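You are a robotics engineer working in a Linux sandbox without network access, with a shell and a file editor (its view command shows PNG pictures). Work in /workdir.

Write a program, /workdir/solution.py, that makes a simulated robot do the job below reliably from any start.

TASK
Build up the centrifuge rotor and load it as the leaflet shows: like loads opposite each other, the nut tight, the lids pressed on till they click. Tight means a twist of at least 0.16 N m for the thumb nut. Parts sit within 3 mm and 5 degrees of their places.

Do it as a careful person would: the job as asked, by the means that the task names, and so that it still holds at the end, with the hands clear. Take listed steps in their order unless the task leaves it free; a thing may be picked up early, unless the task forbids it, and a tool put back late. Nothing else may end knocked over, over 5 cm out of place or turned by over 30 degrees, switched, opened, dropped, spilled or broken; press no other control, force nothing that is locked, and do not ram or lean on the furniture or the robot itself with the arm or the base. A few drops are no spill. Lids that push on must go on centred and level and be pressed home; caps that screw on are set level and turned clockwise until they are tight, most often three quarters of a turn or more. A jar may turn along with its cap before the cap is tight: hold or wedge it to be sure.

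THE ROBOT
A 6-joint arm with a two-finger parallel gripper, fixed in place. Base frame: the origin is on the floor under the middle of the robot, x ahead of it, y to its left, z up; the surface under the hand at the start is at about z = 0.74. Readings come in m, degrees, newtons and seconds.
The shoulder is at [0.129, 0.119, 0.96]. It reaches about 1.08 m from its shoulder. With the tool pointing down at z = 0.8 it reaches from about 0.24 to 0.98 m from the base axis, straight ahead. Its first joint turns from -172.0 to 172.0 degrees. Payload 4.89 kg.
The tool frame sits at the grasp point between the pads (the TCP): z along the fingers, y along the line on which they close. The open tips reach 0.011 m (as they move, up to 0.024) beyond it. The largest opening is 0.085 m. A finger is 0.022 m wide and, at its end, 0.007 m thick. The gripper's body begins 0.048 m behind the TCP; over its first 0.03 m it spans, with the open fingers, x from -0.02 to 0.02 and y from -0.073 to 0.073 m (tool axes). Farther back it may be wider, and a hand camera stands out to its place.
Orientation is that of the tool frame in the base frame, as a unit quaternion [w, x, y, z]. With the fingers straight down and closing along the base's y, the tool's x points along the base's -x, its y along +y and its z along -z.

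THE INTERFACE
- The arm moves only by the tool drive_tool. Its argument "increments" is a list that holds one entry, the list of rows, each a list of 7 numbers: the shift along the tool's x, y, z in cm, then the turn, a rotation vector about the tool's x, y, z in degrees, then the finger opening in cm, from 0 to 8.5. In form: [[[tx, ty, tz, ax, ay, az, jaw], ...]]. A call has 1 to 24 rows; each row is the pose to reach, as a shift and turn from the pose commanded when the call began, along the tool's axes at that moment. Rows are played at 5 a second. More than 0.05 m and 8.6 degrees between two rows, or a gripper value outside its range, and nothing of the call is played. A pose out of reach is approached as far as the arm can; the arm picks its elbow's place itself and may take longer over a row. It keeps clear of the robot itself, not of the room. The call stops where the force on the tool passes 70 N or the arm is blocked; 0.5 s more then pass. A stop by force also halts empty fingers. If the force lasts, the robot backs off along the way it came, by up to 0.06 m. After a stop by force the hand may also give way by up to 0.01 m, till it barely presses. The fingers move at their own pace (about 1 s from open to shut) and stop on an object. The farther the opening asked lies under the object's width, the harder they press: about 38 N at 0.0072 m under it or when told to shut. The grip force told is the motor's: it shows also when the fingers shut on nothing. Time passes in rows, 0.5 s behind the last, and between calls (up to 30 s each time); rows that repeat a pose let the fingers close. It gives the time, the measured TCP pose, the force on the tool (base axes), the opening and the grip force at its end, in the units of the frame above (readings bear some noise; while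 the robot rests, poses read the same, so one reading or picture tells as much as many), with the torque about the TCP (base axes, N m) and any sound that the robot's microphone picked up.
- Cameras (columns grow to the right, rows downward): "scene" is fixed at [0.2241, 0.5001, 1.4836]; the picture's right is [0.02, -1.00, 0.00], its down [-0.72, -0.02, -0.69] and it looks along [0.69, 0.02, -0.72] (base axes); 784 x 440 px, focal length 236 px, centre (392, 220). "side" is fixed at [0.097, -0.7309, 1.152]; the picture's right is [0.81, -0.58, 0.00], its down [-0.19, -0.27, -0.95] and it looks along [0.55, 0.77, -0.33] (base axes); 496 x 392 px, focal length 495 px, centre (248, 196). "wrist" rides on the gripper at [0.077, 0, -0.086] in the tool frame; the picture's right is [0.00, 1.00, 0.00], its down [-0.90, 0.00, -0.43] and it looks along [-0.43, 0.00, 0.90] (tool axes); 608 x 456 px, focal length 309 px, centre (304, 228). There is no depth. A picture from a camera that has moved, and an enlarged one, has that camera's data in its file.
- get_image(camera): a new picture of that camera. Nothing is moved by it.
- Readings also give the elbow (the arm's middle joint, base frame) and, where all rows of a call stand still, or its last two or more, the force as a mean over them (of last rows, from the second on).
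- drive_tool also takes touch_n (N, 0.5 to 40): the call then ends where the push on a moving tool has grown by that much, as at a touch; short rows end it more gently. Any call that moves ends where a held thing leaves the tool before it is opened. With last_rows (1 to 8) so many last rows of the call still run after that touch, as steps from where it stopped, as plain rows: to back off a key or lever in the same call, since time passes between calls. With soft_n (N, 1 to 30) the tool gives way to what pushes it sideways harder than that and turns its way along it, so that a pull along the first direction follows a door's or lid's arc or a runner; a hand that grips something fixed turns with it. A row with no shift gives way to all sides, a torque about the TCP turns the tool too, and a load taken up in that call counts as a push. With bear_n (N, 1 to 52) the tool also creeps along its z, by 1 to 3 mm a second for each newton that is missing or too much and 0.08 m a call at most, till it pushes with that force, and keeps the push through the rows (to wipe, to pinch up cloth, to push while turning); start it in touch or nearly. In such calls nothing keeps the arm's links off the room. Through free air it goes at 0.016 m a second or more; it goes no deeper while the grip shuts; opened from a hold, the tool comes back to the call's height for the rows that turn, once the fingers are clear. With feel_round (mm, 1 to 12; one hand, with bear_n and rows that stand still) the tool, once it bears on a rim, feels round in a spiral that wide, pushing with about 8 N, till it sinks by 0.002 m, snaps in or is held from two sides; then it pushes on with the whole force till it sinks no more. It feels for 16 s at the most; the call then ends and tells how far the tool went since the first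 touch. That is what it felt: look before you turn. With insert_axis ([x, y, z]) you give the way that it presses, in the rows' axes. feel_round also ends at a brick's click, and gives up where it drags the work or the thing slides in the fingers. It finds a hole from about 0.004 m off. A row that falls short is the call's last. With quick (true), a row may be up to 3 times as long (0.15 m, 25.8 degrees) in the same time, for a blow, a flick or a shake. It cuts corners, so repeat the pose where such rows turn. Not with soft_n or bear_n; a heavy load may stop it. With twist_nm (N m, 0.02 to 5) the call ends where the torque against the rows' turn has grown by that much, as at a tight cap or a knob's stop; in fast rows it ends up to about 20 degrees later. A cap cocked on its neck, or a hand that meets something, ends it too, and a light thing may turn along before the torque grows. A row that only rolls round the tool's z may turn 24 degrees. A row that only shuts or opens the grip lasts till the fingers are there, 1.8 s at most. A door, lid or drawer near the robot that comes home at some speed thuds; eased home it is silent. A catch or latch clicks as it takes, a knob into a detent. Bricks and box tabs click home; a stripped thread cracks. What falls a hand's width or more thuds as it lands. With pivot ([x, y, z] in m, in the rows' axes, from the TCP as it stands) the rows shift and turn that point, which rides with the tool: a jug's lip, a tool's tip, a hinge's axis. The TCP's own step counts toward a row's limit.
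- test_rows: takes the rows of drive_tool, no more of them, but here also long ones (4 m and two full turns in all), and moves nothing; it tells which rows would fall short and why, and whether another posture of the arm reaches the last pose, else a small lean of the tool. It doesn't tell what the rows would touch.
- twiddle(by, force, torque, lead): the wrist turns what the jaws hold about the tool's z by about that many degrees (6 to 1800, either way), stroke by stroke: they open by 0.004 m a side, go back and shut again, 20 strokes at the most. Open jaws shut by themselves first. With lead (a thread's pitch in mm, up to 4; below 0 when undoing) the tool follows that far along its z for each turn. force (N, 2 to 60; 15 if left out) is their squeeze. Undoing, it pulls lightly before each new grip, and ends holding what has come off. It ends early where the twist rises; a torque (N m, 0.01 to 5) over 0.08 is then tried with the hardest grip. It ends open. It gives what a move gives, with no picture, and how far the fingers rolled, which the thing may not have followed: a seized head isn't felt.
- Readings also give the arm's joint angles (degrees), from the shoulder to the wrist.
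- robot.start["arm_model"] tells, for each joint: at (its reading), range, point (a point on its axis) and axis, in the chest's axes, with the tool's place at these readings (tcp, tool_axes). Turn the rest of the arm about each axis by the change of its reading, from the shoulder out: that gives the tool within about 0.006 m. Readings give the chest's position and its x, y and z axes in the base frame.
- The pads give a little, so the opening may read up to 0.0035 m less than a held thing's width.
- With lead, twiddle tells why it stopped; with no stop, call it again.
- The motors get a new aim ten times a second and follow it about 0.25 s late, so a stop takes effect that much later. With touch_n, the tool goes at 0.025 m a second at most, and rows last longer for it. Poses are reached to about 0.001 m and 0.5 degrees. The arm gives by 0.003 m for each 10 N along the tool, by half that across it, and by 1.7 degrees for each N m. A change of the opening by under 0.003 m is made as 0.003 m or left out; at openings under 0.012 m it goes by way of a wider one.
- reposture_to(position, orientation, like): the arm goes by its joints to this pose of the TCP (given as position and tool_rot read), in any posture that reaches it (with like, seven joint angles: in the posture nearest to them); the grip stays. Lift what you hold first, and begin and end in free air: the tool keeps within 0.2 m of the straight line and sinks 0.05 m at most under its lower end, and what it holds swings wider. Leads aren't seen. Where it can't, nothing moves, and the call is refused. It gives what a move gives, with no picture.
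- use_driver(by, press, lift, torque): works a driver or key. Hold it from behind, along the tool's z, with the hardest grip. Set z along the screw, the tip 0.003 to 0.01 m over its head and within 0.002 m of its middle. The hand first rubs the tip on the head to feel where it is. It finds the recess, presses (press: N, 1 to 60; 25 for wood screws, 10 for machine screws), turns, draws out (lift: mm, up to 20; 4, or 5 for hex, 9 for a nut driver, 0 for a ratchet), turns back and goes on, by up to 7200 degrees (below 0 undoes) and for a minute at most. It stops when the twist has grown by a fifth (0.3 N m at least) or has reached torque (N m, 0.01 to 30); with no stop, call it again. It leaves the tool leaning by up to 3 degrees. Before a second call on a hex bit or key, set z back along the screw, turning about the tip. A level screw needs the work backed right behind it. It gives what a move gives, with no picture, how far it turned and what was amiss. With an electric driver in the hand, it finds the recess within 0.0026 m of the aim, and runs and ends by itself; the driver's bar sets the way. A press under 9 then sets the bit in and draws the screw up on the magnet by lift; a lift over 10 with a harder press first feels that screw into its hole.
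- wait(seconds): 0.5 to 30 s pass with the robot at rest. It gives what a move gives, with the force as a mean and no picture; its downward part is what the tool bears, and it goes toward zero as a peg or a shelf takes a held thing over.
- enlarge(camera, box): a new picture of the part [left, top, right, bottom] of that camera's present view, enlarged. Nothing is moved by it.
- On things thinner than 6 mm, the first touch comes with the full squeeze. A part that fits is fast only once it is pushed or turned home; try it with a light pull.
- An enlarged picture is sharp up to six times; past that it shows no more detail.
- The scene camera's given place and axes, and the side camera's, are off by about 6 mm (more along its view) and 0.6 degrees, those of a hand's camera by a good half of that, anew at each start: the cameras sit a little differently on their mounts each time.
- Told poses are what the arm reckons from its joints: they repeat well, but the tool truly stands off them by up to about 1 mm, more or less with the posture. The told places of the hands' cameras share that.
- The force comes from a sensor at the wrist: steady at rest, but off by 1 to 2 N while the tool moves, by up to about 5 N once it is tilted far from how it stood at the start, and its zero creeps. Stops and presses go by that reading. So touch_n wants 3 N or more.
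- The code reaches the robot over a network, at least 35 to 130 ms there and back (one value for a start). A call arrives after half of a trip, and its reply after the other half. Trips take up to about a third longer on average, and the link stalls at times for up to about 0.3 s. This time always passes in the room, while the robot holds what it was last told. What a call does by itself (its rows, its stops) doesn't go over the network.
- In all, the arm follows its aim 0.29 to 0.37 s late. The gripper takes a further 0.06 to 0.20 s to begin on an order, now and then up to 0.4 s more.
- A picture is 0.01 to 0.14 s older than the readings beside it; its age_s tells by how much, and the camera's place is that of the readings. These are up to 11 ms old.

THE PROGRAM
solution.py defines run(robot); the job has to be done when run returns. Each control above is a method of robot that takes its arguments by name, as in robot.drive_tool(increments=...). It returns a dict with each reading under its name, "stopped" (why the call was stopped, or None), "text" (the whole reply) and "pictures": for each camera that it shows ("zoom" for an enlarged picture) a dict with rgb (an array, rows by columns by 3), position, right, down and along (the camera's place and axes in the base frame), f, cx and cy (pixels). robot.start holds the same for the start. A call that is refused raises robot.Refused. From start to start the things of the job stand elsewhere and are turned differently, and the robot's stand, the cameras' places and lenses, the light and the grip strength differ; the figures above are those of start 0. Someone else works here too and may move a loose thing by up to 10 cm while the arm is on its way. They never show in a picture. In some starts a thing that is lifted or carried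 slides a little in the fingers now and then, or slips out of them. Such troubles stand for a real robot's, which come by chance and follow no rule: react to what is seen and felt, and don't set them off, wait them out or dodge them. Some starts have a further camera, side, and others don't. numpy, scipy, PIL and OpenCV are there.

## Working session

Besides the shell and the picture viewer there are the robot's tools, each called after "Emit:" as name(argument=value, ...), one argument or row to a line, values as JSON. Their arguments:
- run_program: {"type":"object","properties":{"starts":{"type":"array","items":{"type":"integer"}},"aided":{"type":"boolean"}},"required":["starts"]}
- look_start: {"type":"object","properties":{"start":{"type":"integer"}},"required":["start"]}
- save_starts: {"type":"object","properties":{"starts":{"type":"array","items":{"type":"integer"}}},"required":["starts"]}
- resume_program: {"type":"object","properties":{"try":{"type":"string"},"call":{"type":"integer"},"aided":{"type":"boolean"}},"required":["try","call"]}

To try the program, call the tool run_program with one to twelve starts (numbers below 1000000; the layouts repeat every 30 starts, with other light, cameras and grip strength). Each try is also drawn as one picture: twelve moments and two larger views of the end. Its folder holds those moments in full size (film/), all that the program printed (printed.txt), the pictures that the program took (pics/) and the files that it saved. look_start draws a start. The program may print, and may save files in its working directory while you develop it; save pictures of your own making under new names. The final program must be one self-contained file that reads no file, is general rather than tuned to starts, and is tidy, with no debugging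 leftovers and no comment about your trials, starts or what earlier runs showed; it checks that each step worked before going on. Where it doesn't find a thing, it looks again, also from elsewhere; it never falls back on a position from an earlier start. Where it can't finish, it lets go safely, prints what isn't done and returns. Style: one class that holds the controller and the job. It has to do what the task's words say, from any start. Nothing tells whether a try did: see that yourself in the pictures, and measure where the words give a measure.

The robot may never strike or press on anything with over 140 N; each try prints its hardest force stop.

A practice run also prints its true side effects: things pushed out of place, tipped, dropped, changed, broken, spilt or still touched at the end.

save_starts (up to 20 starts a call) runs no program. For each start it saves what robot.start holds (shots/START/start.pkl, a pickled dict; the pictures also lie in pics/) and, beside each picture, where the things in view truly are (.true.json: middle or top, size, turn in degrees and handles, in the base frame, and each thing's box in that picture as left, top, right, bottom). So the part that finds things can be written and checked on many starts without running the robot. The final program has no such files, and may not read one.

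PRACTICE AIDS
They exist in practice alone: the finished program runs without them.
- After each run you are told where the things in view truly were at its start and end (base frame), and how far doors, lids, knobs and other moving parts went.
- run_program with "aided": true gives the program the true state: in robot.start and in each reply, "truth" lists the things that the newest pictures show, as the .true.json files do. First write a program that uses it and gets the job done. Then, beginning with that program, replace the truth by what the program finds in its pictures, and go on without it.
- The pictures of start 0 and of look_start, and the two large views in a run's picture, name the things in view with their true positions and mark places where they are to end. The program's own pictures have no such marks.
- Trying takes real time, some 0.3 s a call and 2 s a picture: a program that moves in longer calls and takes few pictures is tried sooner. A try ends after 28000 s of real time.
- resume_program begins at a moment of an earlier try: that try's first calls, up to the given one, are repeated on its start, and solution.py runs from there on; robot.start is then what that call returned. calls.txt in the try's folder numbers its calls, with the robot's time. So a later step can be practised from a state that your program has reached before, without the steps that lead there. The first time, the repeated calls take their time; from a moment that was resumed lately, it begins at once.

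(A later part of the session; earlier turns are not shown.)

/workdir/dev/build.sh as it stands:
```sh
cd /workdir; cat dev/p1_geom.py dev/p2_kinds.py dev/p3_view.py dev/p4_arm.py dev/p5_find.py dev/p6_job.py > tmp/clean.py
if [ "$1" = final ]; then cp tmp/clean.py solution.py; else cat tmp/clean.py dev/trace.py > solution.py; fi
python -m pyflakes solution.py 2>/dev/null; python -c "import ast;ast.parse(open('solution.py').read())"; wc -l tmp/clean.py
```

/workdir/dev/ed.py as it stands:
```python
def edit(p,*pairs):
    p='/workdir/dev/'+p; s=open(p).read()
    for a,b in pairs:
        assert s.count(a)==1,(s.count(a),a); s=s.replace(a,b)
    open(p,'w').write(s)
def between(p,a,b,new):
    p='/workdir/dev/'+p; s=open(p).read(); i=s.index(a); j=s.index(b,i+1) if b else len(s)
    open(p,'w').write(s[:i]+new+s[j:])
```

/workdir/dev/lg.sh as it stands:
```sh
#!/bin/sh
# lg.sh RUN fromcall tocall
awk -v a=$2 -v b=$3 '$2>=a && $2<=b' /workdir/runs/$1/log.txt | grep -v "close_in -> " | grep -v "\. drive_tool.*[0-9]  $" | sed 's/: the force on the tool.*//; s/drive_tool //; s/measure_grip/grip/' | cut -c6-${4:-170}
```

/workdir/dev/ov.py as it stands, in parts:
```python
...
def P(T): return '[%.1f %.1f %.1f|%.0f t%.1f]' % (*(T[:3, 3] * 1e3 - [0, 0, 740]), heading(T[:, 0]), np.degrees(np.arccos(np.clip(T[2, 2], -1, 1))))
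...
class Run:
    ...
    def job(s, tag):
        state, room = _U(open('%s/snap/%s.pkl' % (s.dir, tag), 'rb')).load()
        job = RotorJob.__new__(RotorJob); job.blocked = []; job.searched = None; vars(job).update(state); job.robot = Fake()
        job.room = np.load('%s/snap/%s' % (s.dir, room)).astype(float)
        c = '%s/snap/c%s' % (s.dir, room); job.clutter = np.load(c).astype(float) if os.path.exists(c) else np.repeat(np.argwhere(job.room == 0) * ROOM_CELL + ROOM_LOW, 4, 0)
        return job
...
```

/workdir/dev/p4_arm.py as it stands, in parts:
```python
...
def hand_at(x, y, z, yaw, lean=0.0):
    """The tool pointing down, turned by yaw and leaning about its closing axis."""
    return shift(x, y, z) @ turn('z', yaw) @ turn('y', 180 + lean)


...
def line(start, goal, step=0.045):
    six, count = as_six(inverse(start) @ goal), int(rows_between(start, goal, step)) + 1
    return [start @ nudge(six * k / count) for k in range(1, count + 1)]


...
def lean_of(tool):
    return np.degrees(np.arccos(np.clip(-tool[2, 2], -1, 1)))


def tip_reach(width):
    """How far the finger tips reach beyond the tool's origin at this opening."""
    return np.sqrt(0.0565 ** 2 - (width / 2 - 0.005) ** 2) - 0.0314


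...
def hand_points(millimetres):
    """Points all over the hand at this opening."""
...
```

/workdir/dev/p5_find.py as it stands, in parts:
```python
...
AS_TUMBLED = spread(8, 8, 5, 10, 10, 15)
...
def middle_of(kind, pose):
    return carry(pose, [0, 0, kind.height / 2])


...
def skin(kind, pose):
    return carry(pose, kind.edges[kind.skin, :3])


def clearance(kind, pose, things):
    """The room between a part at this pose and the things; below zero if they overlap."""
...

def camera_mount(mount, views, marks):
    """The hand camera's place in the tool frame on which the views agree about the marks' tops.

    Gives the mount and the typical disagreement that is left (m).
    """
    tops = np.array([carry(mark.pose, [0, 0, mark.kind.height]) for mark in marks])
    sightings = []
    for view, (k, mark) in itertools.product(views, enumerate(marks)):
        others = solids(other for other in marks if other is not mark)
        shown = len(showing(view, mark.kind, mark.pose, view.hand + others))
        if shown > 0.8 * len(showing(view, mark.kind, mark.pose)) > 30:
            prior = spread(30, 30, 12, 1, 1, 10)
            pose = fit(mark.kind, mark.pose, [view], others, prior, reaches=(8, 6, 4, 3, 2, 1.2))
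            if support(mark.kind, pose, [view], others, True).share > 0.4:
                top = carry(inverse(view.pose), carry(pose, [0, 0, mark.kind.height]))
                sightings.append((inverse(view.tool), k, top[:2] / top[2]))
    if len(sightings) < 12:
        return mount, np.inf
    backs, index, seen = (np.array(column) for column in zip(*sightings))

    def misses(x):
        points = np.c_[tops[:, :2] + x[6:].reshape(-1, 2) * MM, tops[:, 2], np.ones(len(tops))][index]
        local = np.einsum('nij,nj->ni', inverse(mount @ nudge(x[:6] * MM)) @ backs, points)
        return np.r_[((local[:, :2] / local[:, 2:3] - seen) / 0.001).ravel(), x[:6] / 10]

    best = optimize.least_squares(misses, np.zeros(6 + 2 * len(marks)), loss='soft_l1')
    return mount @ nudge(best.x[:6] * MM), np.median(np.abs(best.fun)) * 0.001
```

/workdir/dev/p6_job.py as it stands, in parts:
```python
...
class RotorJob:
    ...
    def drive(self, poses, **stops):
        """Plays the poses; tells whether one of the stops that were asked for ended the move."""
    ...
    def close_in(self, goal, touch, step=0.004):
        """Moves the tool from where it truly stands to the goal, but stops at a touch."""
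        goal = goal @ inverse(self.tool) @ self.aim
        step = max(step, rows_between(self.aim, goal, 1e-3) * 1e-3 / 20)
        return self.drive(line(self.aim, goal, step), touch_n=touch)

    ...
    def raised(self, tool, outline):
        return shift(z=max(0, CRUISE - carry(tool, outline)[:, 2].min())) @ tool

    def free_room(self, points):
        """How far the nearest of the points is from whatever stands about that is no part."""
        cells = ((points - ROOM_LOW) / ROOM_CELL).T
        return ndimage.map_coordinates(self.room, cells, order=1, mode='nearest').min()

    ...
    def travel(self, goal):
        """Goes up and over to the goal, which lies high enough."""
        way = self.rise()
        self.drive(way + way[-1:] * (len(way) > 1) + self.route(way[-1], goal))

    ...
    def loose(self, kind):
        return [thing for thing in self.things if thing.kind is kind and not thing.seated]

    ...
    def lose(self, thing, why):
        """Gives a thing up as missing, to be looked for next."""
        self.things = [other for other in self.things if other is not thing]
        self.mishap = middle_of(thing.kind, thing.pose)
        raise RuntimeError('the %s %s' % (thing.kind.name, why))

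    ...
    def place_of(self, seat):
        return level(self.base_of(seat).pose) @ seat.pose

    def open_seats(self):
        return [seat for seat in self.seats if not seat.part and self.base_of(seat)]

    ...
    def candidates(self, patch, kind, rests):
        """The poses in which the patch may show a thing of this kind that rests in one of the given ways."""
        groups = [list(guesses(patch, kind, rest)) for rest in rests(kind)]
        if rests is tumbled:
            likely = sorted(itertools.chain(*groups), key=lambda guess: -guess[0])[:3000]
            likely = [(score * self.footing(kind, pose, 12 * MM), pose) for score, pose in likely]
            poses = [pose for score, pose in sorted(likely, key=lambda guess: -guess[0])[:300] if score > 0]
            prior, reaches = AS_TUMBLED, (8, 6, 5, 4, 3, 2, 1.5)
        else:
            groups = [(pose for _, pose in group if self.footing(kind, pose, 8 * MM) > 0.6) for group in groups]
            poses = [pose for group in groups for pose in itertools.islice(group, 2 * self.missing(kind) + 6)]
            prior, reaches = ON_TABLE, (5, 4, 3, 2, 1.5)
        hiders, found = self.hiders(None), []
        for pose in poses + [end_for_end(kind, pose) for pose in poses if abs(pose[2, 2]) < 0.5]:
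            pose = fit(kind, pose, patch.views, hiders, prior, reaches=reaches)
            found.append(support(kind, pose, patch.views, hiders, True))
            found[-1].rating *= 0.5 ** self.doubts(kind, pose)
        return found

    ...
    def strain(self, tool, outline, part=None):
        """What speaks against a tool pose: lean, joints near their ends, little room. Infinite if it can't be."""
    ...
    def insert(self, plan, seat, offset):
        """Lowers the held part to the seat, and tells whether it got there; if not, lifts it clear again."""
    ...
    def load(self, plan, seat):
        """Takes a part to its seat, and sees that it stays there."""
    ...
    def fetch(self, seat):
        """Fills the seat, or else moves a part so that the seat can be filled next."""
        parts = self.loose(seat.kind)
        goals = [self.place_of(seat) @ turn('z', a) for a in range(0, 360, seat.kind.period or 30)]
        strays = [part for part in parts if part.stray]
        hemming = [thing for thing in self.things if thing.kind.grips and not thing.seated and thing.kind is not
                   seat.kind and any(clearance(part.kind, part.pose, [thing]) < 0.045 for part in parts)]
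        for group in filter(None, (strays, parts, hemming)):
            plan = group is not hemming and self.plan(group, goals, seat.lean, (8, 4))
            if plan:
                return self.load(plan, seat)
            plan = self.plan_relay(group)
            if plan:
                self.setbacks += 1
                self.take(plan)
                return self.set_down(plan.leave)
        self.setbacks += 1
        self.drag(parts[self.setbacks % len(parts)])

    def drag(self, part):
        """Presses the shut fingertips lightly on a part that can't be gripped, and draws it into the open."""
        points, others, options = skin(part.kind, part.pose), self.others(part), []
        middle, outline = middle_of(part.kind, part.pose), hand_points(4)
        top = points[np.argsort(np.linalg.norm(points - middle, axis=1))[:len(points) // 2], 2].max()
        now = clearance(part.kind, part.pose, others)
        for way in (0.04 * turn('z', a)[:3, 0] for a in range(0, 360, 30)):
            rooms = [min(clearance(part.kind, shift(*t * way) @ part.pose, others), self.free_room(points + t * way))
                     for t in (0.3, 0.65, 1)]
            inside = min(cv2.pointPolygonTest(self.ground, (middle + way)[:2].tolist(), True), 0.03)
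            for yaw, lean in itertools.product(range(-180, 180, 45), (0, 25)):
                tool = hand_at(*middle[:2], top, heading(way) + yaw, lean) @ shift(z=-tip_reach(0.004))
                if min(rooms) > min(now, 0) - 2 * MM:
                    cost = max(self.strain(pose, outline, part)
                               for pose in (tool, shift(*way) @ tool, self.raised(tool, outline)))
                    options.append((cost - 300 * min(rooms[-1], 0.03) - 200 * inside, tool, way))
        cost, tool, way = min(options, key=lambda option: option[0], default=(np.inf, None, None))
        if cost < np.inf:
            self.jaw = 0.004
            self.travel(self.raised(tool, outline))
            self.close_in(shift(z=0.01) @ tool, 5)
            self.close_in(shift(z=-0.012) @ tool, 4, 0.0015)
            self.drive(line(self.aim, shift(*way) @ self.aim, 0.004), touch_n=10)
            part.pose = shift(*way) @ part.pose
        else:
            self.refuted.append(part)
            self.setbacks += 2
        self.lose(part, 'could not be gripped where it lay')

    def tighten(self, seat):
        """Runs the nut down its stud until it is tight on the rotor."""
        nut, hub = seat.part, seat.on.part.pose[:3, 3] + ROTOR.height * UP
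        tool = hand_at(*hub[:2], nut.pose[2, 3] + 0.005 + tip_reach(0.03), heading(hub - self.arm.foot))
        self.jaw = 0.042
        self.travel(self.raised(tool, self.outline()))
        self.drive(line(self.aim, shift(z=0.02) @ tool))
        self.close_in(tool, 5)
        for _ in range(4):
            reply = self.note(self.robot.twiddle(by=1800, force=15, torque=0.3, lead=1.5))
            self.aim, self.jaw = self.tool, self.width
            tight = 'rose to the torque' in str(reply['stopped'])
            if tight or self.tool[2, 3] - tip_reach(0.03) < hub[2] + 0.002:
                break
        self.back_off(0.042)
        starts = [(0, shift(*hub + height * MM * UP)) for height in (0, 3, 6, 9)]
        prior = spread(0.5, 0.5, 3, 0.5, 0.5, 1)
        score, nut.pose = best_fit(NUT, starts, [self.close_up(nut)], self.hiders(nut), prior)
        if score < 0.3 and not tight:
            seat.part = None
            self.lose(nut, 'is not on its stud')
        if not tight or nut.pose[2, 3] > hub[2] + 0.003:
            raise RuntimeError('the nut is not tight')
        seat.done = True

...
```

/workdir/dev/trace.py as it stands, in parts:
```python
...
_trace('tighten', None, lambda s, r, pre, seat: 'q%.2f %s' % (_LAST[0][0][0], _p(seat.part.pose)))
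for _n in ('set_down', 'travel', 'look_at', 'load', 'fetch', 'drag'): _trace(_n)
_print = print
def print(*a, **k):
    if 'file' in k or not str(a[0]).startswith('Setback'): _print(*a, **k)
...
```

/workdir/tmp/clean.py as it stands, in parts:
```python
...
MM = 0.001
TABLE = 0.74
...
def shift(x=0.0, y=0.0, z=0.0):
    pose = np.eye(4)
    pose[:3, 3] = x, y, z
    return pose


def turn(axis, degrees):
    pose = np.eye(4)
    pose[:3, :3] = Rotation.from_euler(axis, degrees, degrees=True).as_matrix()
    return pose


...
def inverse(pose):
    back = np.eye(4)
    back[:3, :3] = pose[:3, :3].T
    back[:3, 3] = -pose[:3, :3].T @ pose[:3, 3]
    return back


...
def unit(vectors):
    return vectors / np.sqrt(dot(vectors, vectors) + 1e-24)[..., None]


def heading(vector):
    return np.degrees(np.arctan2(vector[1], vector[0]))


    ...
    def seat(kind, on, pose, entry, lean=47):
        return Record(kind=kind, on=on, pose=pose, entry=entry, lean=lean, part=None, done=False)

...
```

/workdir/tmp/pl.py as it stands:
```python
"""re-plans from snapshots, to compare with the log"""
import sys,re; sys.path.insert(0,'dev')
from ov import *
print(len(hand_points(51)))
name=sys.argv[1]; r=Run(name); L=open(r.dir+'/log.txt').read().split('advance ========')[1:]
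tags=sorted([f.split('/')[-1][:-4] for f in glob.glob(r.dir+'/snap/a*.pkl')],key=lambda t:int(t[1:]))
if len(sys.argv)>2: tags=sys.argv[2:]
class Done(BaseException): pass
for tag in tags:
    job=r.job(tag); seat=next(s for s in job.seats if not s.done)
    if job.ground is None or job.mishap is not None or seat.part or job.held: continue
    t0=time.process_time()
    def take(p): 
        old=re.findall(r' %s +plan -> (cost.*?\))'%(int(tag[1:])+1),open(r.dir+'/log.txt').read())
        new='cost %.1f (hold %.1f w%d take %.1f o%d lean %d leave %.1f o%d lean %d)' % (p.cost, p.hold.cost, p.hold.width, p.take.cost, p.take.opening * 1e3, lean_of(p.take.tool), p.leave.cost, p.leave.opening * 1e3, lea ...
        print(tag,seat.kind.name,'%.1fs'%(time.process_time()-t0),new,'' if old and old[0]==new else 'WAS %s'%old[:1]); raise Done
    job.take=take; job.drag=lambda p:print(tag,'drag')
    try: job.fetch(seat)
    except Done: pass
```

View /workdir/tmp/m_026_start43_95.png

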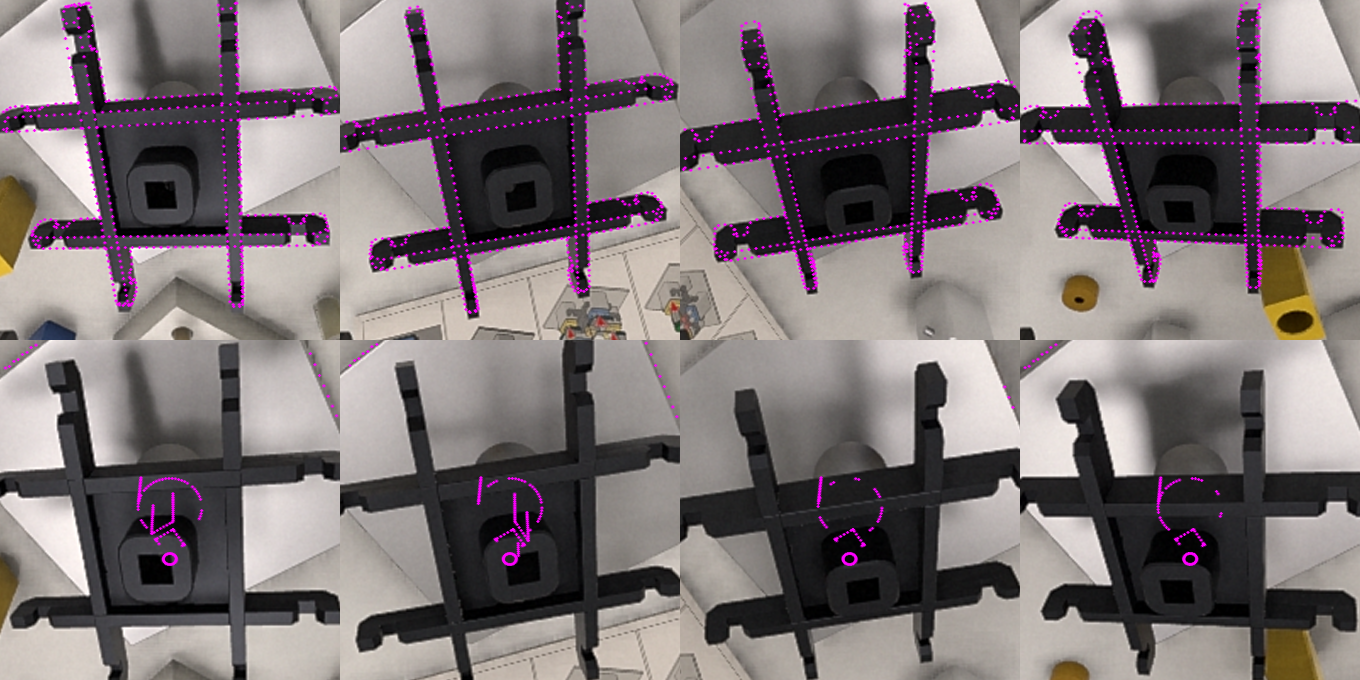

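```bash
cd /workdir; cat dev/ed.py; python - <<'E'
import sys; sys.path.insert(0,'dev')
from ed import *
edit('dev/p5_find.py',('''def camera_mount(mount, views, marks):''','''def stuck_above(seat, place):
    """The poses in which a part may have got stuck on its way down to a seat at this place."""
    centre = shift(z=seat.kind.height / 2)
    tips = [np.eye(4)] + [turn(axis, sign * tip) for axis in 'xy' for sign in (1, -1) for tip in (15, 30, 45, 60)]
    return [place @ shift(z=rise) @ centre @ tip @ inverse(centre)
            for rise in np.arange(0.008, seat.entry + 0.02, 0.01) for tip in tips]


def camera_mount(mount, views, marks):'''))
edit('dev/p6_job.py',('''            prior, reaches = AS_TUMBLED, (8, 6, 5, 4, 3, 2, 1.5)
''','''            for seat in [seat for seat in self.open_seats() if seat.kind is kind][:1]:
                poses += stuck_above(seat, self.place_of(seat))
            prior, reaches = AS_TUMBLED, (8, 6, 5, 4, 3, 2, 1.5)
'''),
('''        """Presses the shut fingertips lightly on a part that can't be gripped, and draws it into the open."""''',
'''        """Presses the shut fingertips on a part that can't be gripped, and draws it into the open."""'''),
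('''        now = clearance(part.kind, part.pose, others)
        for way in (0.04 * turn('z', a)[:3, 0] for a in range(0, 360, 30)):
            rooms = [min(clearance(part.kind, shift(*t * way) @ part.pose, others), self.free_room(points + t * way))
                     for t in (0.3, 0.65, 1)]
            inside = min(cv2.pointPolygonTest(self.ground, (middle + way)[:2].tolist(), True), 0.03)
            for yaw, lean in itertools.product(range(-180, 180, 45), (0, 25)):
                tool = hand_at(*middle[:2], top, heading(way) + yaw, lean) @ shift(z=-tip_reach(0.004))
                if min(rooms) > min(now, 0) - 2 * MM:
                    cost = max(self.strain(pose, outline, part)
                               for pose in (tool, shift(*way) @ tool, self.raised(tool, outline)))
                    options.append((cost - 300 * min(rooms[-1], 0.03) - 200 * inside, tool, way))
''','''        now = clearance(part.kind, part.pose, others)
        for way in (length * turn('z', a)[:3, 0] for a in range(0, 360, 20) for length in (0.04, 0.08)):
            rooms = [min(clearance(part.kind, shift(*t * way) @ part.pose, others), self.free_room(points + t * way))
                     for t in (0.15, 0.3, 0.5, 0.75, 1)]
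            inside = cv2.pointPolygonTest(self.ground, (middle + way)[:2].tolist(), True)
            rolling = 0 if part.kind.period else abs(np.cross(way, part.pose[:3, 2])[2])
            gain = 3 * min(rooms[-1], 0.04) + min(self.free_room(points + way), 0.08) + min(inside, 0.03) - 2 * rolling
            for yaw, lean in itertools.product(range(-180, 180, 45), (0, 25)):
                tool = hand_at(*middle[:2], top, heading(way) + yaw, lean) @ shift(z=-tip_reach(0.004))
                if min(rooms) > min(now, 0) - 2 * MM:
                    stops = [shift(*t * way) @ tool for t in (0, 0.5, 1)] + [self.raised(tool, outline)]
                    options.append((max(self.strain(stop, outline, part) for stop in stops) - 100 * gain, tool, way))
'''),
('''self.aim, 0.004), touch_n=10)''','''self.aim, 0.005), bear_n=6)'''))
E
sh dev/build.sh; python tmp/tc4.py 026_start41:194 | head -5 & python tmp/tc4.py 026_start43:287 | head -5; wait
```

```text
def edit(p,*pairs):
    p='/workdir/dev/'+p; s=open(p).read()
    for a,b in pairs:
        assert s.count(a)==1,(s.count(a),a); s=s.replace(a,b)
    open(p,'w').write(s)
def between(p,a,b,new):
    p='/workdir/dev/'+p; s=open(p).read(); i=s.index(a); j=s.index(b,i+1) if b else len(s)
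    open(p,'w').write(s[:i]+new+s[j:])
1614 tmp/clean.py
026_start41 194 117s missing ['bucket']
   gone []
   new  []
       bucket [478.3 138.2 75.4|83 t178.6] q0.42 r0.06 foot 0.00 [0.478 0.137 0.782]
       bucket [410.0 -8.0 45.7|113 t85.6] q0.24 r0.02 foot 1.00 [ 0.417 -0.04   0.788]
026_start43 287 117s missing ['bucket']
   gone []
   new  []
       bucket [706.8 323.3 31.9|5 t84.9] q0.27 r0.03 foot 0.60 [0.701 0.356 0.775]
       bucket [650.0 105.6 96.4|120 t71.4] q0.27 r0.01 foot 0.60 [0.629 0.083 0.847]Traceback (most recent call last):
  File "<stdin>", line 3, in <module>
  File "/workdir/dev/ed.py", line 2, in edit
    p='/workdir/dev/'+p; s=open(p).read()
                           ~~~~^^^
FileNotFoundError: [Errno 2] No such file or directory: '/workdir/dev/dev/p5_find.py'
```

```bash
cd /workdir; python - <<'E'
import sys; sys.path.insert(0,'dev')
from ed import *
edit('p5_find.py',('''def camera_mount(mount, views, marks):''','''def stuck_above(seat, place):
    """The poses in which a part may have got stuck on its way down to a seat at this place."""
    centre = shift(z=seat.kind.height / 2)
    tips = [np.eye(4)] + [turn(axis, sign * tip) for axis in 'xy' for sign in (1, -1) for tip in (15, 30, 45, 60)]
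    return [place @ shift(z=rise) @ centre @ tip @ inverse(centre)
            for rise in np.arange(0.008, seat.entry + 0.02, 0.01) for tip in tips]


def camera_mount(mount, views, marks):'''))
edit('p6_job.py',('''            prior, reaches = AS_TUMBLED, (8, 6, 5, 4, 3, 2, 1.5)
''','''            for seat in [seat for seat in self.open_seats() if seat.kind is kind][:1]:
                poses += stuck_above(seat, self.place_of(seat))
            prior, reaches = AS_TUMBLED, (8, 6, 5, 4, 3, 2, 1.5)
'''),
('''        """Presses the shut fingertips lightly on a part that can't be gripped, and draws it into the open."""''',
'''        """Presses the shut fingertips on a part that can't be gripped, and draws it into the open."""'''),
('''        now = clearance(part.kind, part.pose, others)
        for way in (0.04 * turn('z', a)[:3, 0] for a in range(0, 360, 30)):
            rooms = [min(clearance(part.kind, shift(*t * way) @ part.pose, others), self.free_room(points + t * way))
                     for t in (0.3, 0.65, 1)]
            inside = min(cv2.pointPolygonTest(self.ground, (middle + way)[:2].tolist(), True), 0.03)
            for yaw, lean in itertools.product(range(-180, 180, 45), (0, 25)):
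                tool = hand_at(*middle[:2], top, heading(way) + yaw, lean) @ shift(z=-tip_reach(0.004))
                if min(rooms) > min(now, 0) - 2 * MM:
                    cost = max(self.strain(pose, outline, part)
                               for pose in (tool, shift(*way) @ tool, self.raised(tool, outline)))
                    options.append((cost - 300 * min(rooms[-1], 0.03) - 200 * inside, tool, way))
''','''        now = clearance(part.kind, part.pose, others)
        for way in (length * turn('z', a)[:3, 0] for a in range(0, 360, 20) for length in (0.04, 0.08)):
            rooms = [min(clearance(part.kind, shift(*t * way) @ part.pose, others), self.free_room(points + t * way))
                     for t in (0.15, 0.3, 0.5, 0.75, 1)]
            inside = cv2.pointPolygonTest(self.ground, (middle + way)[:2].tolist(), True)
            rolling = 0 if part.kind.period else abs(np.cross(way, part.pose[:3, 2])[2])
            gain = 3 * min(rooms[-1], 0.04) + min(self.free_room(points + way), 0.08) + min(inside, 0.03) - 2 * rolling
            for yaw, lean in itertools.product(range(-180, 180, 45), (0, 25)):
                tool = hand_at(*middle[:2], top, heading(way) + yaw, lean) @ shift(z=-tip_reach(0.004))
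                if min(rooms) > min(now, 0) - 2 * MM:
                    stops = [shift(*t * way) @ tool for t in (0, 0.5, 1)] + [self.raised(tool, outline)]
                    options.append((max(self.strain(stop, outline, part) for stop in stops) - 100 * gain, tool, way))
'''),
('''self.aim, 0.004), touch_n=10)''','''self.aim, 0.005), bear_n=6)'''))
E
sh dev/build.sh; python tmp/tc4.py 026_start41:194 | head -5 & python tmp/tc4.py 026_start43:287 | head -5; wait
cat > tmp/dg.py <<'E'
import sys; sys.path.insert(0,'dev')
from ov import *
for a in sys.argv[1:]:
    name,tag=a.split(':'); r=Run(name); job=r.job(tag); seat=next(s for s in job.seats if not s.done)
    part=job.loose(seat.kind)[0]; t0=time.process_time(); p0=part.pose
    job.travel=lambda g:print('travel',P(g),lean_of(g)); job.close_in=lambda *a:0; job.drive=lambda *a,**k:0
    try: job.drag(part)
    except RuntimeError as e: print(e)
    print(P(p0),P(part.pose),time.process_time()-t0)
    job.things.append(part)
    class Done(BaseException): pass
    def take(p): print('then plan',p.cost); raise Done
    job.take=take; job.drag=lambda p:print('drag again')
    try: job.fetch(seat)
    except Done: pass
E
python tmp/dg.py 026_start44:a575 026_start45:a711
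```

```text
1625 tmp/clean.py
026_start43 287 146s missing []
   gone []
   new  ['bucket[504.6 266.0 59.5|3 t47.0] q0.59 r0.31']
       bucket [504.6 266.0 59.5|3 t47.0] q0.59 r0.31 foot 1.00 [0.529 0.269 0.822]
       bucket [549.5 270.2 47.9|6 t40.8] q0.25 r0.03 foot 0.60 [0.528 0.268 0.813]
026_start41 194 150s missing []
   gone []
   new  ['bucket[612.6 144.2 60.2|-97 t49.0] q0.56 r0.28']
       bucket [612.6 144.2 60.2|-97 t49.0] q0.56 r0.28 foot 0.60 [0.609 0.119 0.822]
       bucket [478.3 138.2 75.4|83 t178.6] q0.42 r0.06 foot 0.00 [0.478 0.137 0.782]
travel [802.6 54.0 170.0|-170 t180.0] 0.0
the tube could not be gripped where it lay
[803.7 3.5 8.0|-179 t89.0] [796.8 42.9 8.0|-179 t89.0] 5.1928219349999996
drag again
travel [578.5 424.3 170.0|-130 t180.0] 0.0
the yellow adapter could not be gripped where it lay
[614.9 421.9 22.9|-94 t90.1] [553.6 473.3 22.9|-94 t90.1] 4.611451944999999
then plan 9.497771441650295
```

```bash
cd /workdir; echo '{"limit":4500,"resumes":[["026_start44",575,"bottle"],["026_start45",711,"tube"],["026_start41",180,"blue adapter"]]}' > tmp/cfg.json; grep -n "^ *\(575\|576\)\b" runs/026_start44/calls.txt | cut -c1-100; ls runs/026_start41/snap | tr '\n' ' '
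```

```text
575:575 1125.5 s enlarge
576:576 1157.6 s drive_tool
a0.pkl a102.pkl a116.pkl a138.pkl a147.pkl a169.pkl a180.pkl a259.pkl a265.pkl a336.pkl a354.pkl a371.pkl a388.pkl a405.pkl a422.pkl a439.pkl a456.pkl a473.pkl a490.pkl a507.pkl a524.pkl a534.pkl a548.pkl a562.pkl a577.pkl a69.pkl a91.pkl croom0.npy croom116.npy croom259.npy croom336.npy croom69.npy r116.pkl r194.pkl r259.pkl r279.pkl r336.pkl r548.pkl r577.pkl r69.pkl room0.npy room116.npy room259.npy room336.npy room69.npy 
```

Emit:
resume_program(
  try="026_start41",
  call=180,
)

```text
start 41: the program ran to its end; ended at 621 s after 81 calls; force stops 0; side effects: none; picture: runs/027_start41/film.png
truly, at the start (base frame, m): rotor stand middle [0.544, 0.129, 0.787], turned 174.0 degrees; centrifuge rotor middle [0.65, 0.533, 0.758], turned 101.0 degrees; rotor bucket middle [0.452, 0.384, 0.773], turned -122.0 degrees; tube adapter middle [0.357, -0.228, 0.776], turned 171.0 degrees; culture tube middle [0.53, -0.057, 0.795], turned -103.0 degrees; culture tube middle [0.519, -0.106, 0.795], turned -103.0 degrees; rotor bucket middle [0.375, 0.26, 0.773], turned -152.0 degrees; tube adapter middle [0.426, -0.134, 0.776], turned -41.0 degrees; culture tube middle [0.581, -0.069, 0.795], turned -103.0 degrees; culture tube middle [0.57, -0.118, 0.795], turned -103.0 degrees; rotor bucket middle [0.621, 0.353, 0.773], turned 84.0 degrees; tube adapter middle [0.378, -0.039, 0.776], turned -85.0 degrees; specimen bottle middle [0.676, -0.357, 0.79], turned -38.0 degrees; rotor bucket middle [0.453, 0.551, 0.773], turned -90.0 degrees; tube adapter middle [0.389, 0.117, 0.776], turned 140.0 degrees; specimen bottle middle [0.8, -0.157, 0.79], turned -68.0 degrees
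truly, at the end (base frame, m): rotor stand middle [0.544, 0.129, 0.787], turned 174.0 degrees; centrifuge rotor middle [0.544, 0.129, 0.804], turned 83.0 degrees; rotor bucket middle [0.61, 0.121, 0.785], turned 83.0 degrees; tube adapter middle [0.357, -0.228, 0.776], turned 171.0 degrees; culture tube middle [0.53, -0.057, 0.795], turned -103.0 degrees; culture tube middle [0.519, -0.106, 0.795], turned -103.0 degrees; rotor bucket middle [0.536, 0.064, 0.785], turned 173.0 degrees; tube adapter middle [0.426, -0.134, 0.776], turned -41.0 degrees; culture tube middle [0.581, -0.069, 0.795], turned -103.0 degrees; culture tube middle [0.57, -0.118, 0.795], turned -103.0 degrees; rotor bucket middle [0.553, 0.195, 0.785], turned -7.0 degrees; tube adapter middle [0.378, -0.039, 0.776], turned -85.0 degrees; specimen bottle middle [0.676, -0.357, 0.79], turned -38.0 degrees; rotor bucket middle [0.479, 0.137, 0.785], turned -97.0 degrees; tube adapter middle [0.389, 0.117, 0.776], turned 140.0 degrees; specimen bottle middle [0.8, -0.157, 0.79], turned -68.0 degrees
STOP until
```

Emit:
resume_program(
  try="026_start44",
  call=575,
)

```text
start 44: the program ran to its end; ended at 1806 s after 224 calls; force stops 0; side effects: none; picture: runs/028_start44/film.png
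truly, at the start (base frame, m): rotor stand middle [0.681, 0.089, 0.787], turned -75.0 degrees; centrifuge rotor middle [0.798, 0.49, 0.758], turned -157.0 degrees; rotor bucket middle [0.595, 0.535, 0.773], turned 126.0 degrees; tube adapter middle [0.493, -0.064, 0.776], turned -110.0 degrees; culture tube middle [0.732, -0.114, 0.795], turned -97.0 degrees; culture tube middle [0.726, -0.163, 0.795], turned -97.0 degrees; rotor bucket middle [0.763, 0.263, 0.773], turned -49.0 degrees; tube adapter middle [0.511, 0.092, 0.776], turned -58.0 degrees; culture tube middle [0.783, -0.12, 0.795], turned -97.0 degrees; culture tube middle [0.777, -0.17, 0.795], turned -97.0 degrees; rotor bucket middle [0.567, 0.332, 0.773], turned 145.0 degrees; tube adapter middle [0.605, -0.081, 0.776], turned 34.0 degrees; specimen bottle middle [0.682, -0.295, 0.79], turned 159.0 degrees; rotor bucket middle [0.507, 0.192, 0.773], turned -32.0 degrees; tube adapter middle [0.615, -0.163, 0.776], turned 161.0 degrees; specimen bottle middle [0.651, -0.243, 0.79], turned 76.0 degrees
truly, at the end (base frame, m): rotor stand middle [0.681, 0.089, 0.787], turned -75.0 degrees; centrifuge rotor middle [0.681, 0.089, 0.804], turned -164.0 degrees; rotor bucket middle [0.698, 0.025, 0.785], turned -164.0 degrees; tube adapter middle [0.743, 0.106, 0.792], turned -74.0 degrees; culture tube middle [0.618, 0.06, 0.812], turned -149.0 degrees; culture tube middle [0.612, 0.083, 0.812], turned -54.0 degrees; rotor bucket middle [0.744, 0.106, 0.785], turned -74.0 degrees; tube adapter middle [0.616, 0.072, 0.792], turned 105.0 degrees; culture tube middle [0.74, 0.118, 0.812], turned -73.0 degrees; culture tube middle [0.815, 0.075, 0.749], turned 2.0 degrees; rotor bucket middle [0.663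, 0.152, 0.785], turned -164.0 degrees; tube adapter middle [0.662, 0.152, 0.792], turned 16.0 degrees; specimen bottle middle [0.682, -0.295, 0.79], turned 159.0 degrees; rotor bucket middle [0.617, 0.072, 0.785], turned -74.0 degrees; tube adapter middle [0.698, 0.025, 0.792], turned -164.0 degrees; specimen bottle middle [0.651, -0.243, 0.79], turned 76.0 degrees
Not fitted: 1 x tube, 2 x bottle, 4 x lid.
```

```bash
cd /workdir; sh dev/lg.sh 028_start44 575 900 170 | grep -v "plan -> none\|confirm -> rotor\|revise\|advance\|search" | head -50; grep -n "bear_n\|" runs/028_start44/calls.txt | sed -n 575,582p; python - <<'E'
import pickle
R=pickle.load(open('/workdir/runs/028_start44/rec.pkl','rb'))
for n,kw,r in R['replies']:
    if 'bear_n' in kw: print(len(kw['increments'][0]), r if isinstance(r,str) else (r['text'][:400])); print()
E
```

```text
 578     . drive 4 z 40.5 [-0.2, 0.4, 0.6] [-0.08, -0.05, 0.02] 0.0035 stopped in row 11: F 
 579     !! drag the tube could not be gripped where it lay clock 1169.2
 593     add -> tube[803.6 21.0 8.0|-178 t89.0] q0.47 r0.12
 596     . drive 4 z 40.6 [0.0, 0.7, 0.4] [-0.08, -0.02, 0.01] 0.0049 stopped in row 11: F 
 597     !! drag the tube could not be gripped where it lay clock 1233.2
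 611     add -> tube[808.6 5.0 8.0|-178 t89.0] q0.43 r0.11
 614     . drive 4 z 40.5 [0.2, 0.3, 0.1] [-0.06, 0.01, 0.02] 0.0046 stopped in row 11: F 
 615     !! drag the tube could not be gripped where it lay clock 1299.7
 629     add -> tube[808.4 20.2 8.0|-178 t89.0] q0.45 r0.12
 633     . drive 4 z 40.5 [-0.1, 0.4, 0.5] [-0.08, -0.05, 0.02] 0.0032 stopped in row 12: F 
 634     !! drag the tube could not be gripped where it lay clock 1366.2
 648     add -> tube[813.2 4.2 8.0|-178 t89.0] q0.39 r0.09
 651     . drive 4 z 40.6 [0.7, -0.2, 0.3] [0.0, 0.08, 0.01] 0.0032 stopped in row 12: F 
 652     !! drag the tube could not be gripped where it lay clock 1431.1
 666     add -> tube[813.7 21.5 8.0|-178 t89.0] q0.39 r0.09
 669     . drive 4 z 40.5 [0.3, 0.9, 0.3] [-0.15, 0.02, 0.02] 0.0049 stopped in row 12: F 
 670     !! drag the tube could not be gripped where it lay clock 1496.6
 684     add -> tube[813.2 5.0 5.2|-178 t87.9] q0.48 r0.13
 687     . drive 4 z 40.7 [0.3, 0.7, 0.8] [-0.11, 0.02, 0.02] 0.0046 stopped in row 10: F 
 688     !! drag the tube could not be gripped where it lay clock 1562.8
 702     add -> tube[579.5 64.8 0.0|-1 t0.0] q0.66 r0.02
 703    plan -> cost 0.2 (hold 0.0 w19 take 0.0 o37 lean 0 leave 0.1 o27 lean 0) [579.5 64.8 0.0|-1 t0.0]
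 705      confirm -> stand q0.40 [680.5 88.2 -0.0|15 t0.1] (-0.2 -0.1 -0.0|-0.0 0.0 0.1) #10
 705      confirm -> tube q0.09 [578.3 65.2 0.0|119 t0.0] (0.9 0.8 0.0|0.0 -0.0 -0.2) #11
 705      !! take the tube is not where it was clock 1589.5
 719    survey 
 776      add -> tube[810.2 24.0 8.0|-178 t89.0] q0.45 r0.17
 779     . drive 4 z 40.3 [-0.4, 0.5, 0.8] [-0.09, -0.09, 0.01] 0.0032 stopped in row 12: F 
 780     !! drag the tube could not be gripped where it lay clock 1739.3
 794     add -> tube[817.4 7.3 8.0|-177 t89.0] q0.41 r0.10
 797     . drive 4 z 40.4 [0.0, 0.6, 0.2] [-0.1, -0.02, 0.02] 0.0032 stopped in row 12: F 
 798     !! drag the tube could not be gripped where it lay clock 1804.0
 799  END clock 1805.7 cpu 585 rss 554 MB
575:575 1125.5 s enlarge
576:576 1157.8 s drive_tool
577:577 1163.2 s drive_tool
578:578 1166.0 s drive_tool
579:579 1169.2 s drive_tool
580:580 1170.5 s drive_tool
581:581 1172.6 s drive_tool
582:582 1172.7 s test_rows
8 clock: 1169.2
position: [0.7961, 0.0933, 0.7806]
tool_rot: [-0.001, -0.086, 0.996, -0.003]
force: [0.0, -1.3, 5.5]
wrist_torque: [0.0, -0.02, -0.03]
grip_width: 0.0038
grip_force: 0.0
joint angles: [-3.1, 47.0, 0.0, 78.5, 125.5, 90.3, -12.9]
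elbow: [0.3708, -0.01, 1.25]
joints allow a turn about the tool's z of: [180.0, -160.0]
chest position: [0.0, -0.0001, 0.9601]
chest axes: [[1.0, 0.0, 0.0001]

8 clock: 1233.2
position: [0.8094, 0.0327, 0.78]
tool_rot: [0.0, -0.086, 0.996, 0.003]
force: [-1.3, 4.3, 7.9]
wrist_torque: [0.06, -0.02, 0.01]
grip_width: 0.0053
grip_force: 1.8
joint angles: [-7.9, 48.0, 0.0, 76.6, 124.4, 89.7, -17.8]
elbow: [0.3741, -0.036, 1.245]
joints allow a turn about the tool's z of: [190.0, -150.0]
chest position: [-0.0001, 0.0001, 0.9601]
chest axes: [[1.0, 0.0, 0.0002],

8 clock: 1299.7
position: [0.8008, 0.0945, 0.7805]
tool_rot: [0.0, -0.089, 0.996, 0.003]
force: [-0.9, -1.8, 7.1]
wrist_torque: [-0.05, -0.1, 0.01]
grip_width: 0.0
grip_force: 1.7
joint angles: [-3.2, 47.5, 0.0, 77.4, 124.9, 89.7, -13.3]
elbow: [0.3731, -0.01, 1.247]
joints allow a turn about the tool's z of: [180.0, -160.0]
chest position: [0.0, 0.0, 0.9601]
chest axes: [[1.0, 0.0, 0.0002], [0.0, 1

8 clock: 1366.2
position: [0.8135, 0.0313, 0.7802]
tool_rot: [0.0, -0.084, 0.996, 0.002]
force: [-1.1, 3.8, 6.2]
wrist_torque: [-0.06, -0.02, 0.01]
grip_width: 0.0035
grip_force: 1.3
joint angles: [-7.9, 48.4, 0.0, 75.7, 124.1, 89.8, -17.5]
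elbow: [0.376, -0.037, 1.242]
joints allow a turn about the tool's z of: [190.0, -150.0]
chest position: [-0.0001, 0.0, 0.9601]
chest axes: [[1.0, 0.0, 0.0002], 

8 clock: 1431.1
position: [0.8051, 0.094, 0.7807]
tool_rot: [0.003, -0.09, 0.996, -0.002]
force: [0.6, -2.8, 6.2]
wrist_torque: [-0.05, -0.11, -0.02]
grip_width: 0.001
grip_force: 0.1
joint angles: [-3.1, 47.9, 0.0, 76.7, 125.0, 90.1, -13.4]
elbow: [0.375, -0.0101, 1.2449]
joints allow a turn about the tool's z of: [180.0, -160.0]
chest position: [0.0, 0.0, 0.9601]
chest axes: [[1.0, 0.0, 0.0002], [

8 clock: 1496.6
position: [0.8052, 0.0341, 0.7802]
tool_rot: [0.002, 0.087, 0.996, 0.001]
force: [0.1, 4.3, 6.5]
wrist_torque: [-0.04, -0.05, 0.03]
grip_width: 0.0053
grip_force: 2.0
joint angles: [-7.7, 47.4, 0.0, 77.7, 125.3, 89.9, 2.3]
elbow: [0.3709, -0.035, 1.248]
joints allow a turn about the tool's z of: [170.0, -170.0]
chest position: [-0.0001, 0.0, 0.9601]
chest axes: [[1.0, 0.0, 0.0002], [

9 clock: 1562.8
position: [0.8039, 0.0963, 0.7805]
tool_rot: [0.002, -0.087, 0.996, 0.002]
force: [-1.2, 0.9, 6.5]
wrist_torque: [-0.01, -0.12, -0.02]
grip_width: 0.0
grip_force: 6.8
joint angles: [-3.0, 47.8, 0.0, 76.8, 124.8, 89.8, -13.0]
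elbow: [0.375, -0.0102, 1.245]
joints allow a turn about the tool's z of: [180.0, -160.0]
chest position: [-0.0001, 0.0, 0.9601]
chest axes: [[1.0, 0.0, 0.0002],

8 clock: 1739.3
position: [0.815, 0.0347, 0.78]
tool_rot: [0.001, -0.087, 0.996, 0.004]
force: [-1.1, 3.3, 5.7]
wrist_torque: [0.01, -0.03, 0.02]
grip_width: 0.0035
grip_force: 1.4
joint angles: [-7.7, 48.5, 0.0, 75.5, 124.1, 89.5, -17.7]
elbow: [0.3771, -0.0361, 1.2408]
joints allow a turn about the tool's z of: [190.0, -150.0]
chest position: [0.0, 0.0, 0.9601]
chest axes: [[1.0, 0.0, 0.0002], [0.

8 clock: 1804.0
position: [0.8088, 0.0964, 0.7807]
tool_rot: [0.003, -0.089, 0.996, 0.0]
force: [0.3, -3.7, 7.1]
wrist_torque: [-0.07, -0.04, -0.03]
grip_width: 0.0007
grip_force: 0.1
joint angles: [-2.9, 48.4, 0.0, 75.8, 124.4, 89.9, -13.1]
elbow: [0.3779, -0.009, 1.2421]
joints allow a turn about the tool's z of: [180.0, -160.0]
chest position: [-0.0001, -0.0001, 0.9601]
chest axes: [[1.0, 0.0, 0.
```

```bash
cd /workdir; python - <<'E'
import sys; sys.path.insert(0,'dev')
from ed import *
between('p6_job.py','    def drag(self, part):','    def tighten(self, seat):','''    def shoves(self, part):
        """Ways to slide a part into the open with the shut fingers: pushed from behind, or else drawn by its top."""
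        points, others, outline = skin(part.kind, part.pose), self.others(part), hand_points(4)
        middle, axis = middle_of(part.kind, part.pose), part.pose[:3, 2 if abs(part.pose[2, 2]) < 0.7 else 0]
        top = points[np.argsort(np.linalg.norm(points - middle, axis=1))[:len(points) // 2], 2].max()
        least = min(clearance(part.kind, part.pose, others), 0) - 2 * MM
        for angle, length in itertools.product(heading(axis) + np.arange(0, 360, 30), (0.04, 0.08, 0.12)):
            way = length * turn('z', angle)[:3, 0]
            rooms = [min(clearance(part.kind, shift(*t * way) @ part.pose, others), self.free_room(points + t * way))
                     for t in np.linspace(0.1, 1, 7)]
            inside = cv2.pointPolygonTest(self.ground, (middle + way)[:2].tolist(), True)
            rolling = 0 if part.kind.period else abs(np.cross(way, axis)[2])
            gain = 3 * min(rooms[-1], 0.06) + min(self.free_room(points + way), 0.08) + min(inside, 0.03) - rolling
            rear = middle + unit(way) * (((points - middle) @ unit(way)).min() - 0.018)
            contacts = [(True, *rear[:2], max(middle[2] - 0.012, TABLE + 0.004)), (False, *middle[:2], top)]
            for (pushed, *tip), yaw, lean in itertools.product(contacts * (min(rooms) > least), range(4), (0, 25)):
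                tool = hand_at(*tip, angle + 90 * yaw, lean) @ shift(z=-tip_reach(0.004))
                stops = [shift(*t * way) @ tool for t in (0.3, 0.6, 1)] + [self.raised(tool, outline)]
                cost = max(self.strain(tool, outline, None if pushed else part),
                           *[self.strain(stop, outline, part) for stop in stops])
                if cost < np.inf:
                    yield Record(cost=cost - gain * (100 if pushed else 40), tool=tool, way=way, pushed=pushed)

    def shove(self, part):
        """Slides a part that can't be gripped to where there is more room."""
        best = min(self.shoves(part), key=lambda option: option.cost, default=None)
        if best:
            self.jaw = 0.004
            self.travel(self.raised(best.tool, hand_points(4)))
            self.close_in(shift(z=0.01) @ best.tool, 5)
            self.close_in(shift(z=0 if best.pushed else -0.012) @ best.tool, 4, 0.0015)
            self.drive(line(self.aim, shift(*best.way) @ self.aim, 0.006),
                       **{'touch_n': 10} if best.pushed else {'bear_n': 6})
            part.pose = shift(*best.way) @ part.pose
        else:
            self.refuted.append(part)
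            self.setbacks += 2
        self.lose(part, 'could not be gripped where it lay')

''')
edit('p6_job.py',('self.drag(parts','self.shove(parts'))
edit('trace.py',("'fetch', 'drag')","'fetch', 'shove')"))
E
sed -i 's/job\.drag/job.shove/g' tmp/pl.py; sh dev/build.sh
cat > tmp/dg.py <<'E'
import sys; sys.path.insert(0,'dev')
from ov import *
for a in sys.argv[1:]:
    name,tag=a.split(':'); r=Run(name); job=r.job(tag); seat=next(s for s in job.seats if not s.done)
    part=job.loose(seat.kind)[0]
    class Done(BaseException): pass
    def take(p): print('then plan',p.cost,P(p.part.pose)); raise Done
    job.take=take; job.travel=lambda g:print('  travel',P(g),lean_of(g)); job.close_in=lambda *a:0; job.drive=lambda *a,**k:print('  ',k)
    for i in range(4):
        t0=time.process_time(); p0=part.pose
        try: job.fetch(seat)
        except RuntimeError as e: print(P(p0),P(part.pose),time.process_time()-t0); job.things.append(part)
        except Done: break
E
python tmp/dg.py 026_start44:a575 & python tmp/dg.py 026_start45:a711 > tmp/o2; wait; cat tmp/o2
```

```text
1634 tmp/clean.pyTraceback (most recent call last):
  File "/workdir/tmp/dg.py", line 11, in <module>
    try: job.fetch(seat)
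         ~~~~~~~~~^^^^^^
  File "/workdir/tmp/clean.py", line 1510, in fetch
    self.shove(parts[self.setbacks % len(parts)])
    ~~~~~~~~~~^^^^^^^^^^^^^^^^^^^^^^^^^^^^^^^^^^^
  File "/workdir/tmp/clean.py", line 1537, in shove
    best = min(self.shoves(part), key=lambda option: option.cost, default=None)
  File "/workdir/tmp/clean.py", line 1527, in shoves
    for (pushed, *tip), yaw, lean in itertools.product(contacts * (min(rooms) > least), range(4), (0, 25)):
                                                       ~~~~~~~~~^~~~~~~~~~~~~~~~~~~~~~
TypeError: can't multiply sequence by non-int of type 'numpy.bool'
Traceback (most recent call last):
  File "/workdir/tmp/dg.py", line 11, in <module>
    try: job.fetch(seat)
         ~~~~~~~~~^^^^^^
  File "/workdir/tmp/clean.py", line 1510, in fetch
    self.shove(parts[self.setbacks % len(parts)])
    ~~~~~~~~~~^^^^^^^^^^^^^^^^^^^^^^^^^^^^^^^^^^^
  File "/workdir/tmp/clean.py", line 1537, in shove
    best = min(self.shoves(part), key=lambda option: option.cost, default=None)
  File "/workdir/tmp/clean.py", line 1527, in shoves
    for (pushed, *tip), yaw, lean in itertools.product(contacts * (min(rooms) > least), range(4), (0, 25)):
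                                                       ~~~~~~~~~^~~~~~~~~~~~~~~~~~~~~~
TypeError: can't multiply sequence by non-int of type 'numpy.bool'
```

```bash
cd /workdir; python - <<'E'
import sys; sys.path.insert(0,'dev')
from ed import *
edit('p6_job.py',('''                     for t in np.linspace(0.1, 1, 7)]
''','''                     for t in np.linspace(0.1, 1, 7)]
            if min(rooms) < least:
                continue
'''),('contacts * (min(rooms) > least)','contacts'))
E
sh dev/build.sh
python tmp/dg.py 026_start44:a575 & python tmp/dg.py 026_start45:a711 > tmp/o2; wait; cat tmp/o2
```

```text
1636 tmp/clean.py
  travel [802.6 54.0 170.0|-179 t180.0] 0.0
   {'bear_n': 6}
[803.7 3.5 8.0|-179 t89.0] [802.8 43.5 8.0|-179 t89.0] 47.885531193999995
  travel [801.6 94.0 170.0|-179 t180.0] 0.0
   {'bear_n': 6}
[802.8 43.5 8.0|-179 t89.0] [803.7 3.5 8.0|-179 t89.0] 45.240159816
  travel [802.6 54.0 170.0|-179 t180.0] 0.0
   {'bear_n': 6}
[803.7 3.5 8.0|-179 t89.0] [802.8 43.5 8.0|-179 t89.0] 43.76401815099999
  travel [801.6 94.0 170.0|-179 t180.0] 0.0
   {'bear_n': 6}
[802.8 43.5 8.0|-179 t89.0] [803.7 3.5 8.0|-179 t89.0] 45.058366972000016
  travel [524.1 427.9 170.0|-94 t180.0] 0.0
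   {'touch_n': 10}
[614.9 421.9 22.9|-94 t90.1] [734.7 414.0 22.9|-94 t90.1] 34.553285349
then plan 9.518492625085646 [734.7 414.0 22.9|-94 t90.1]
```

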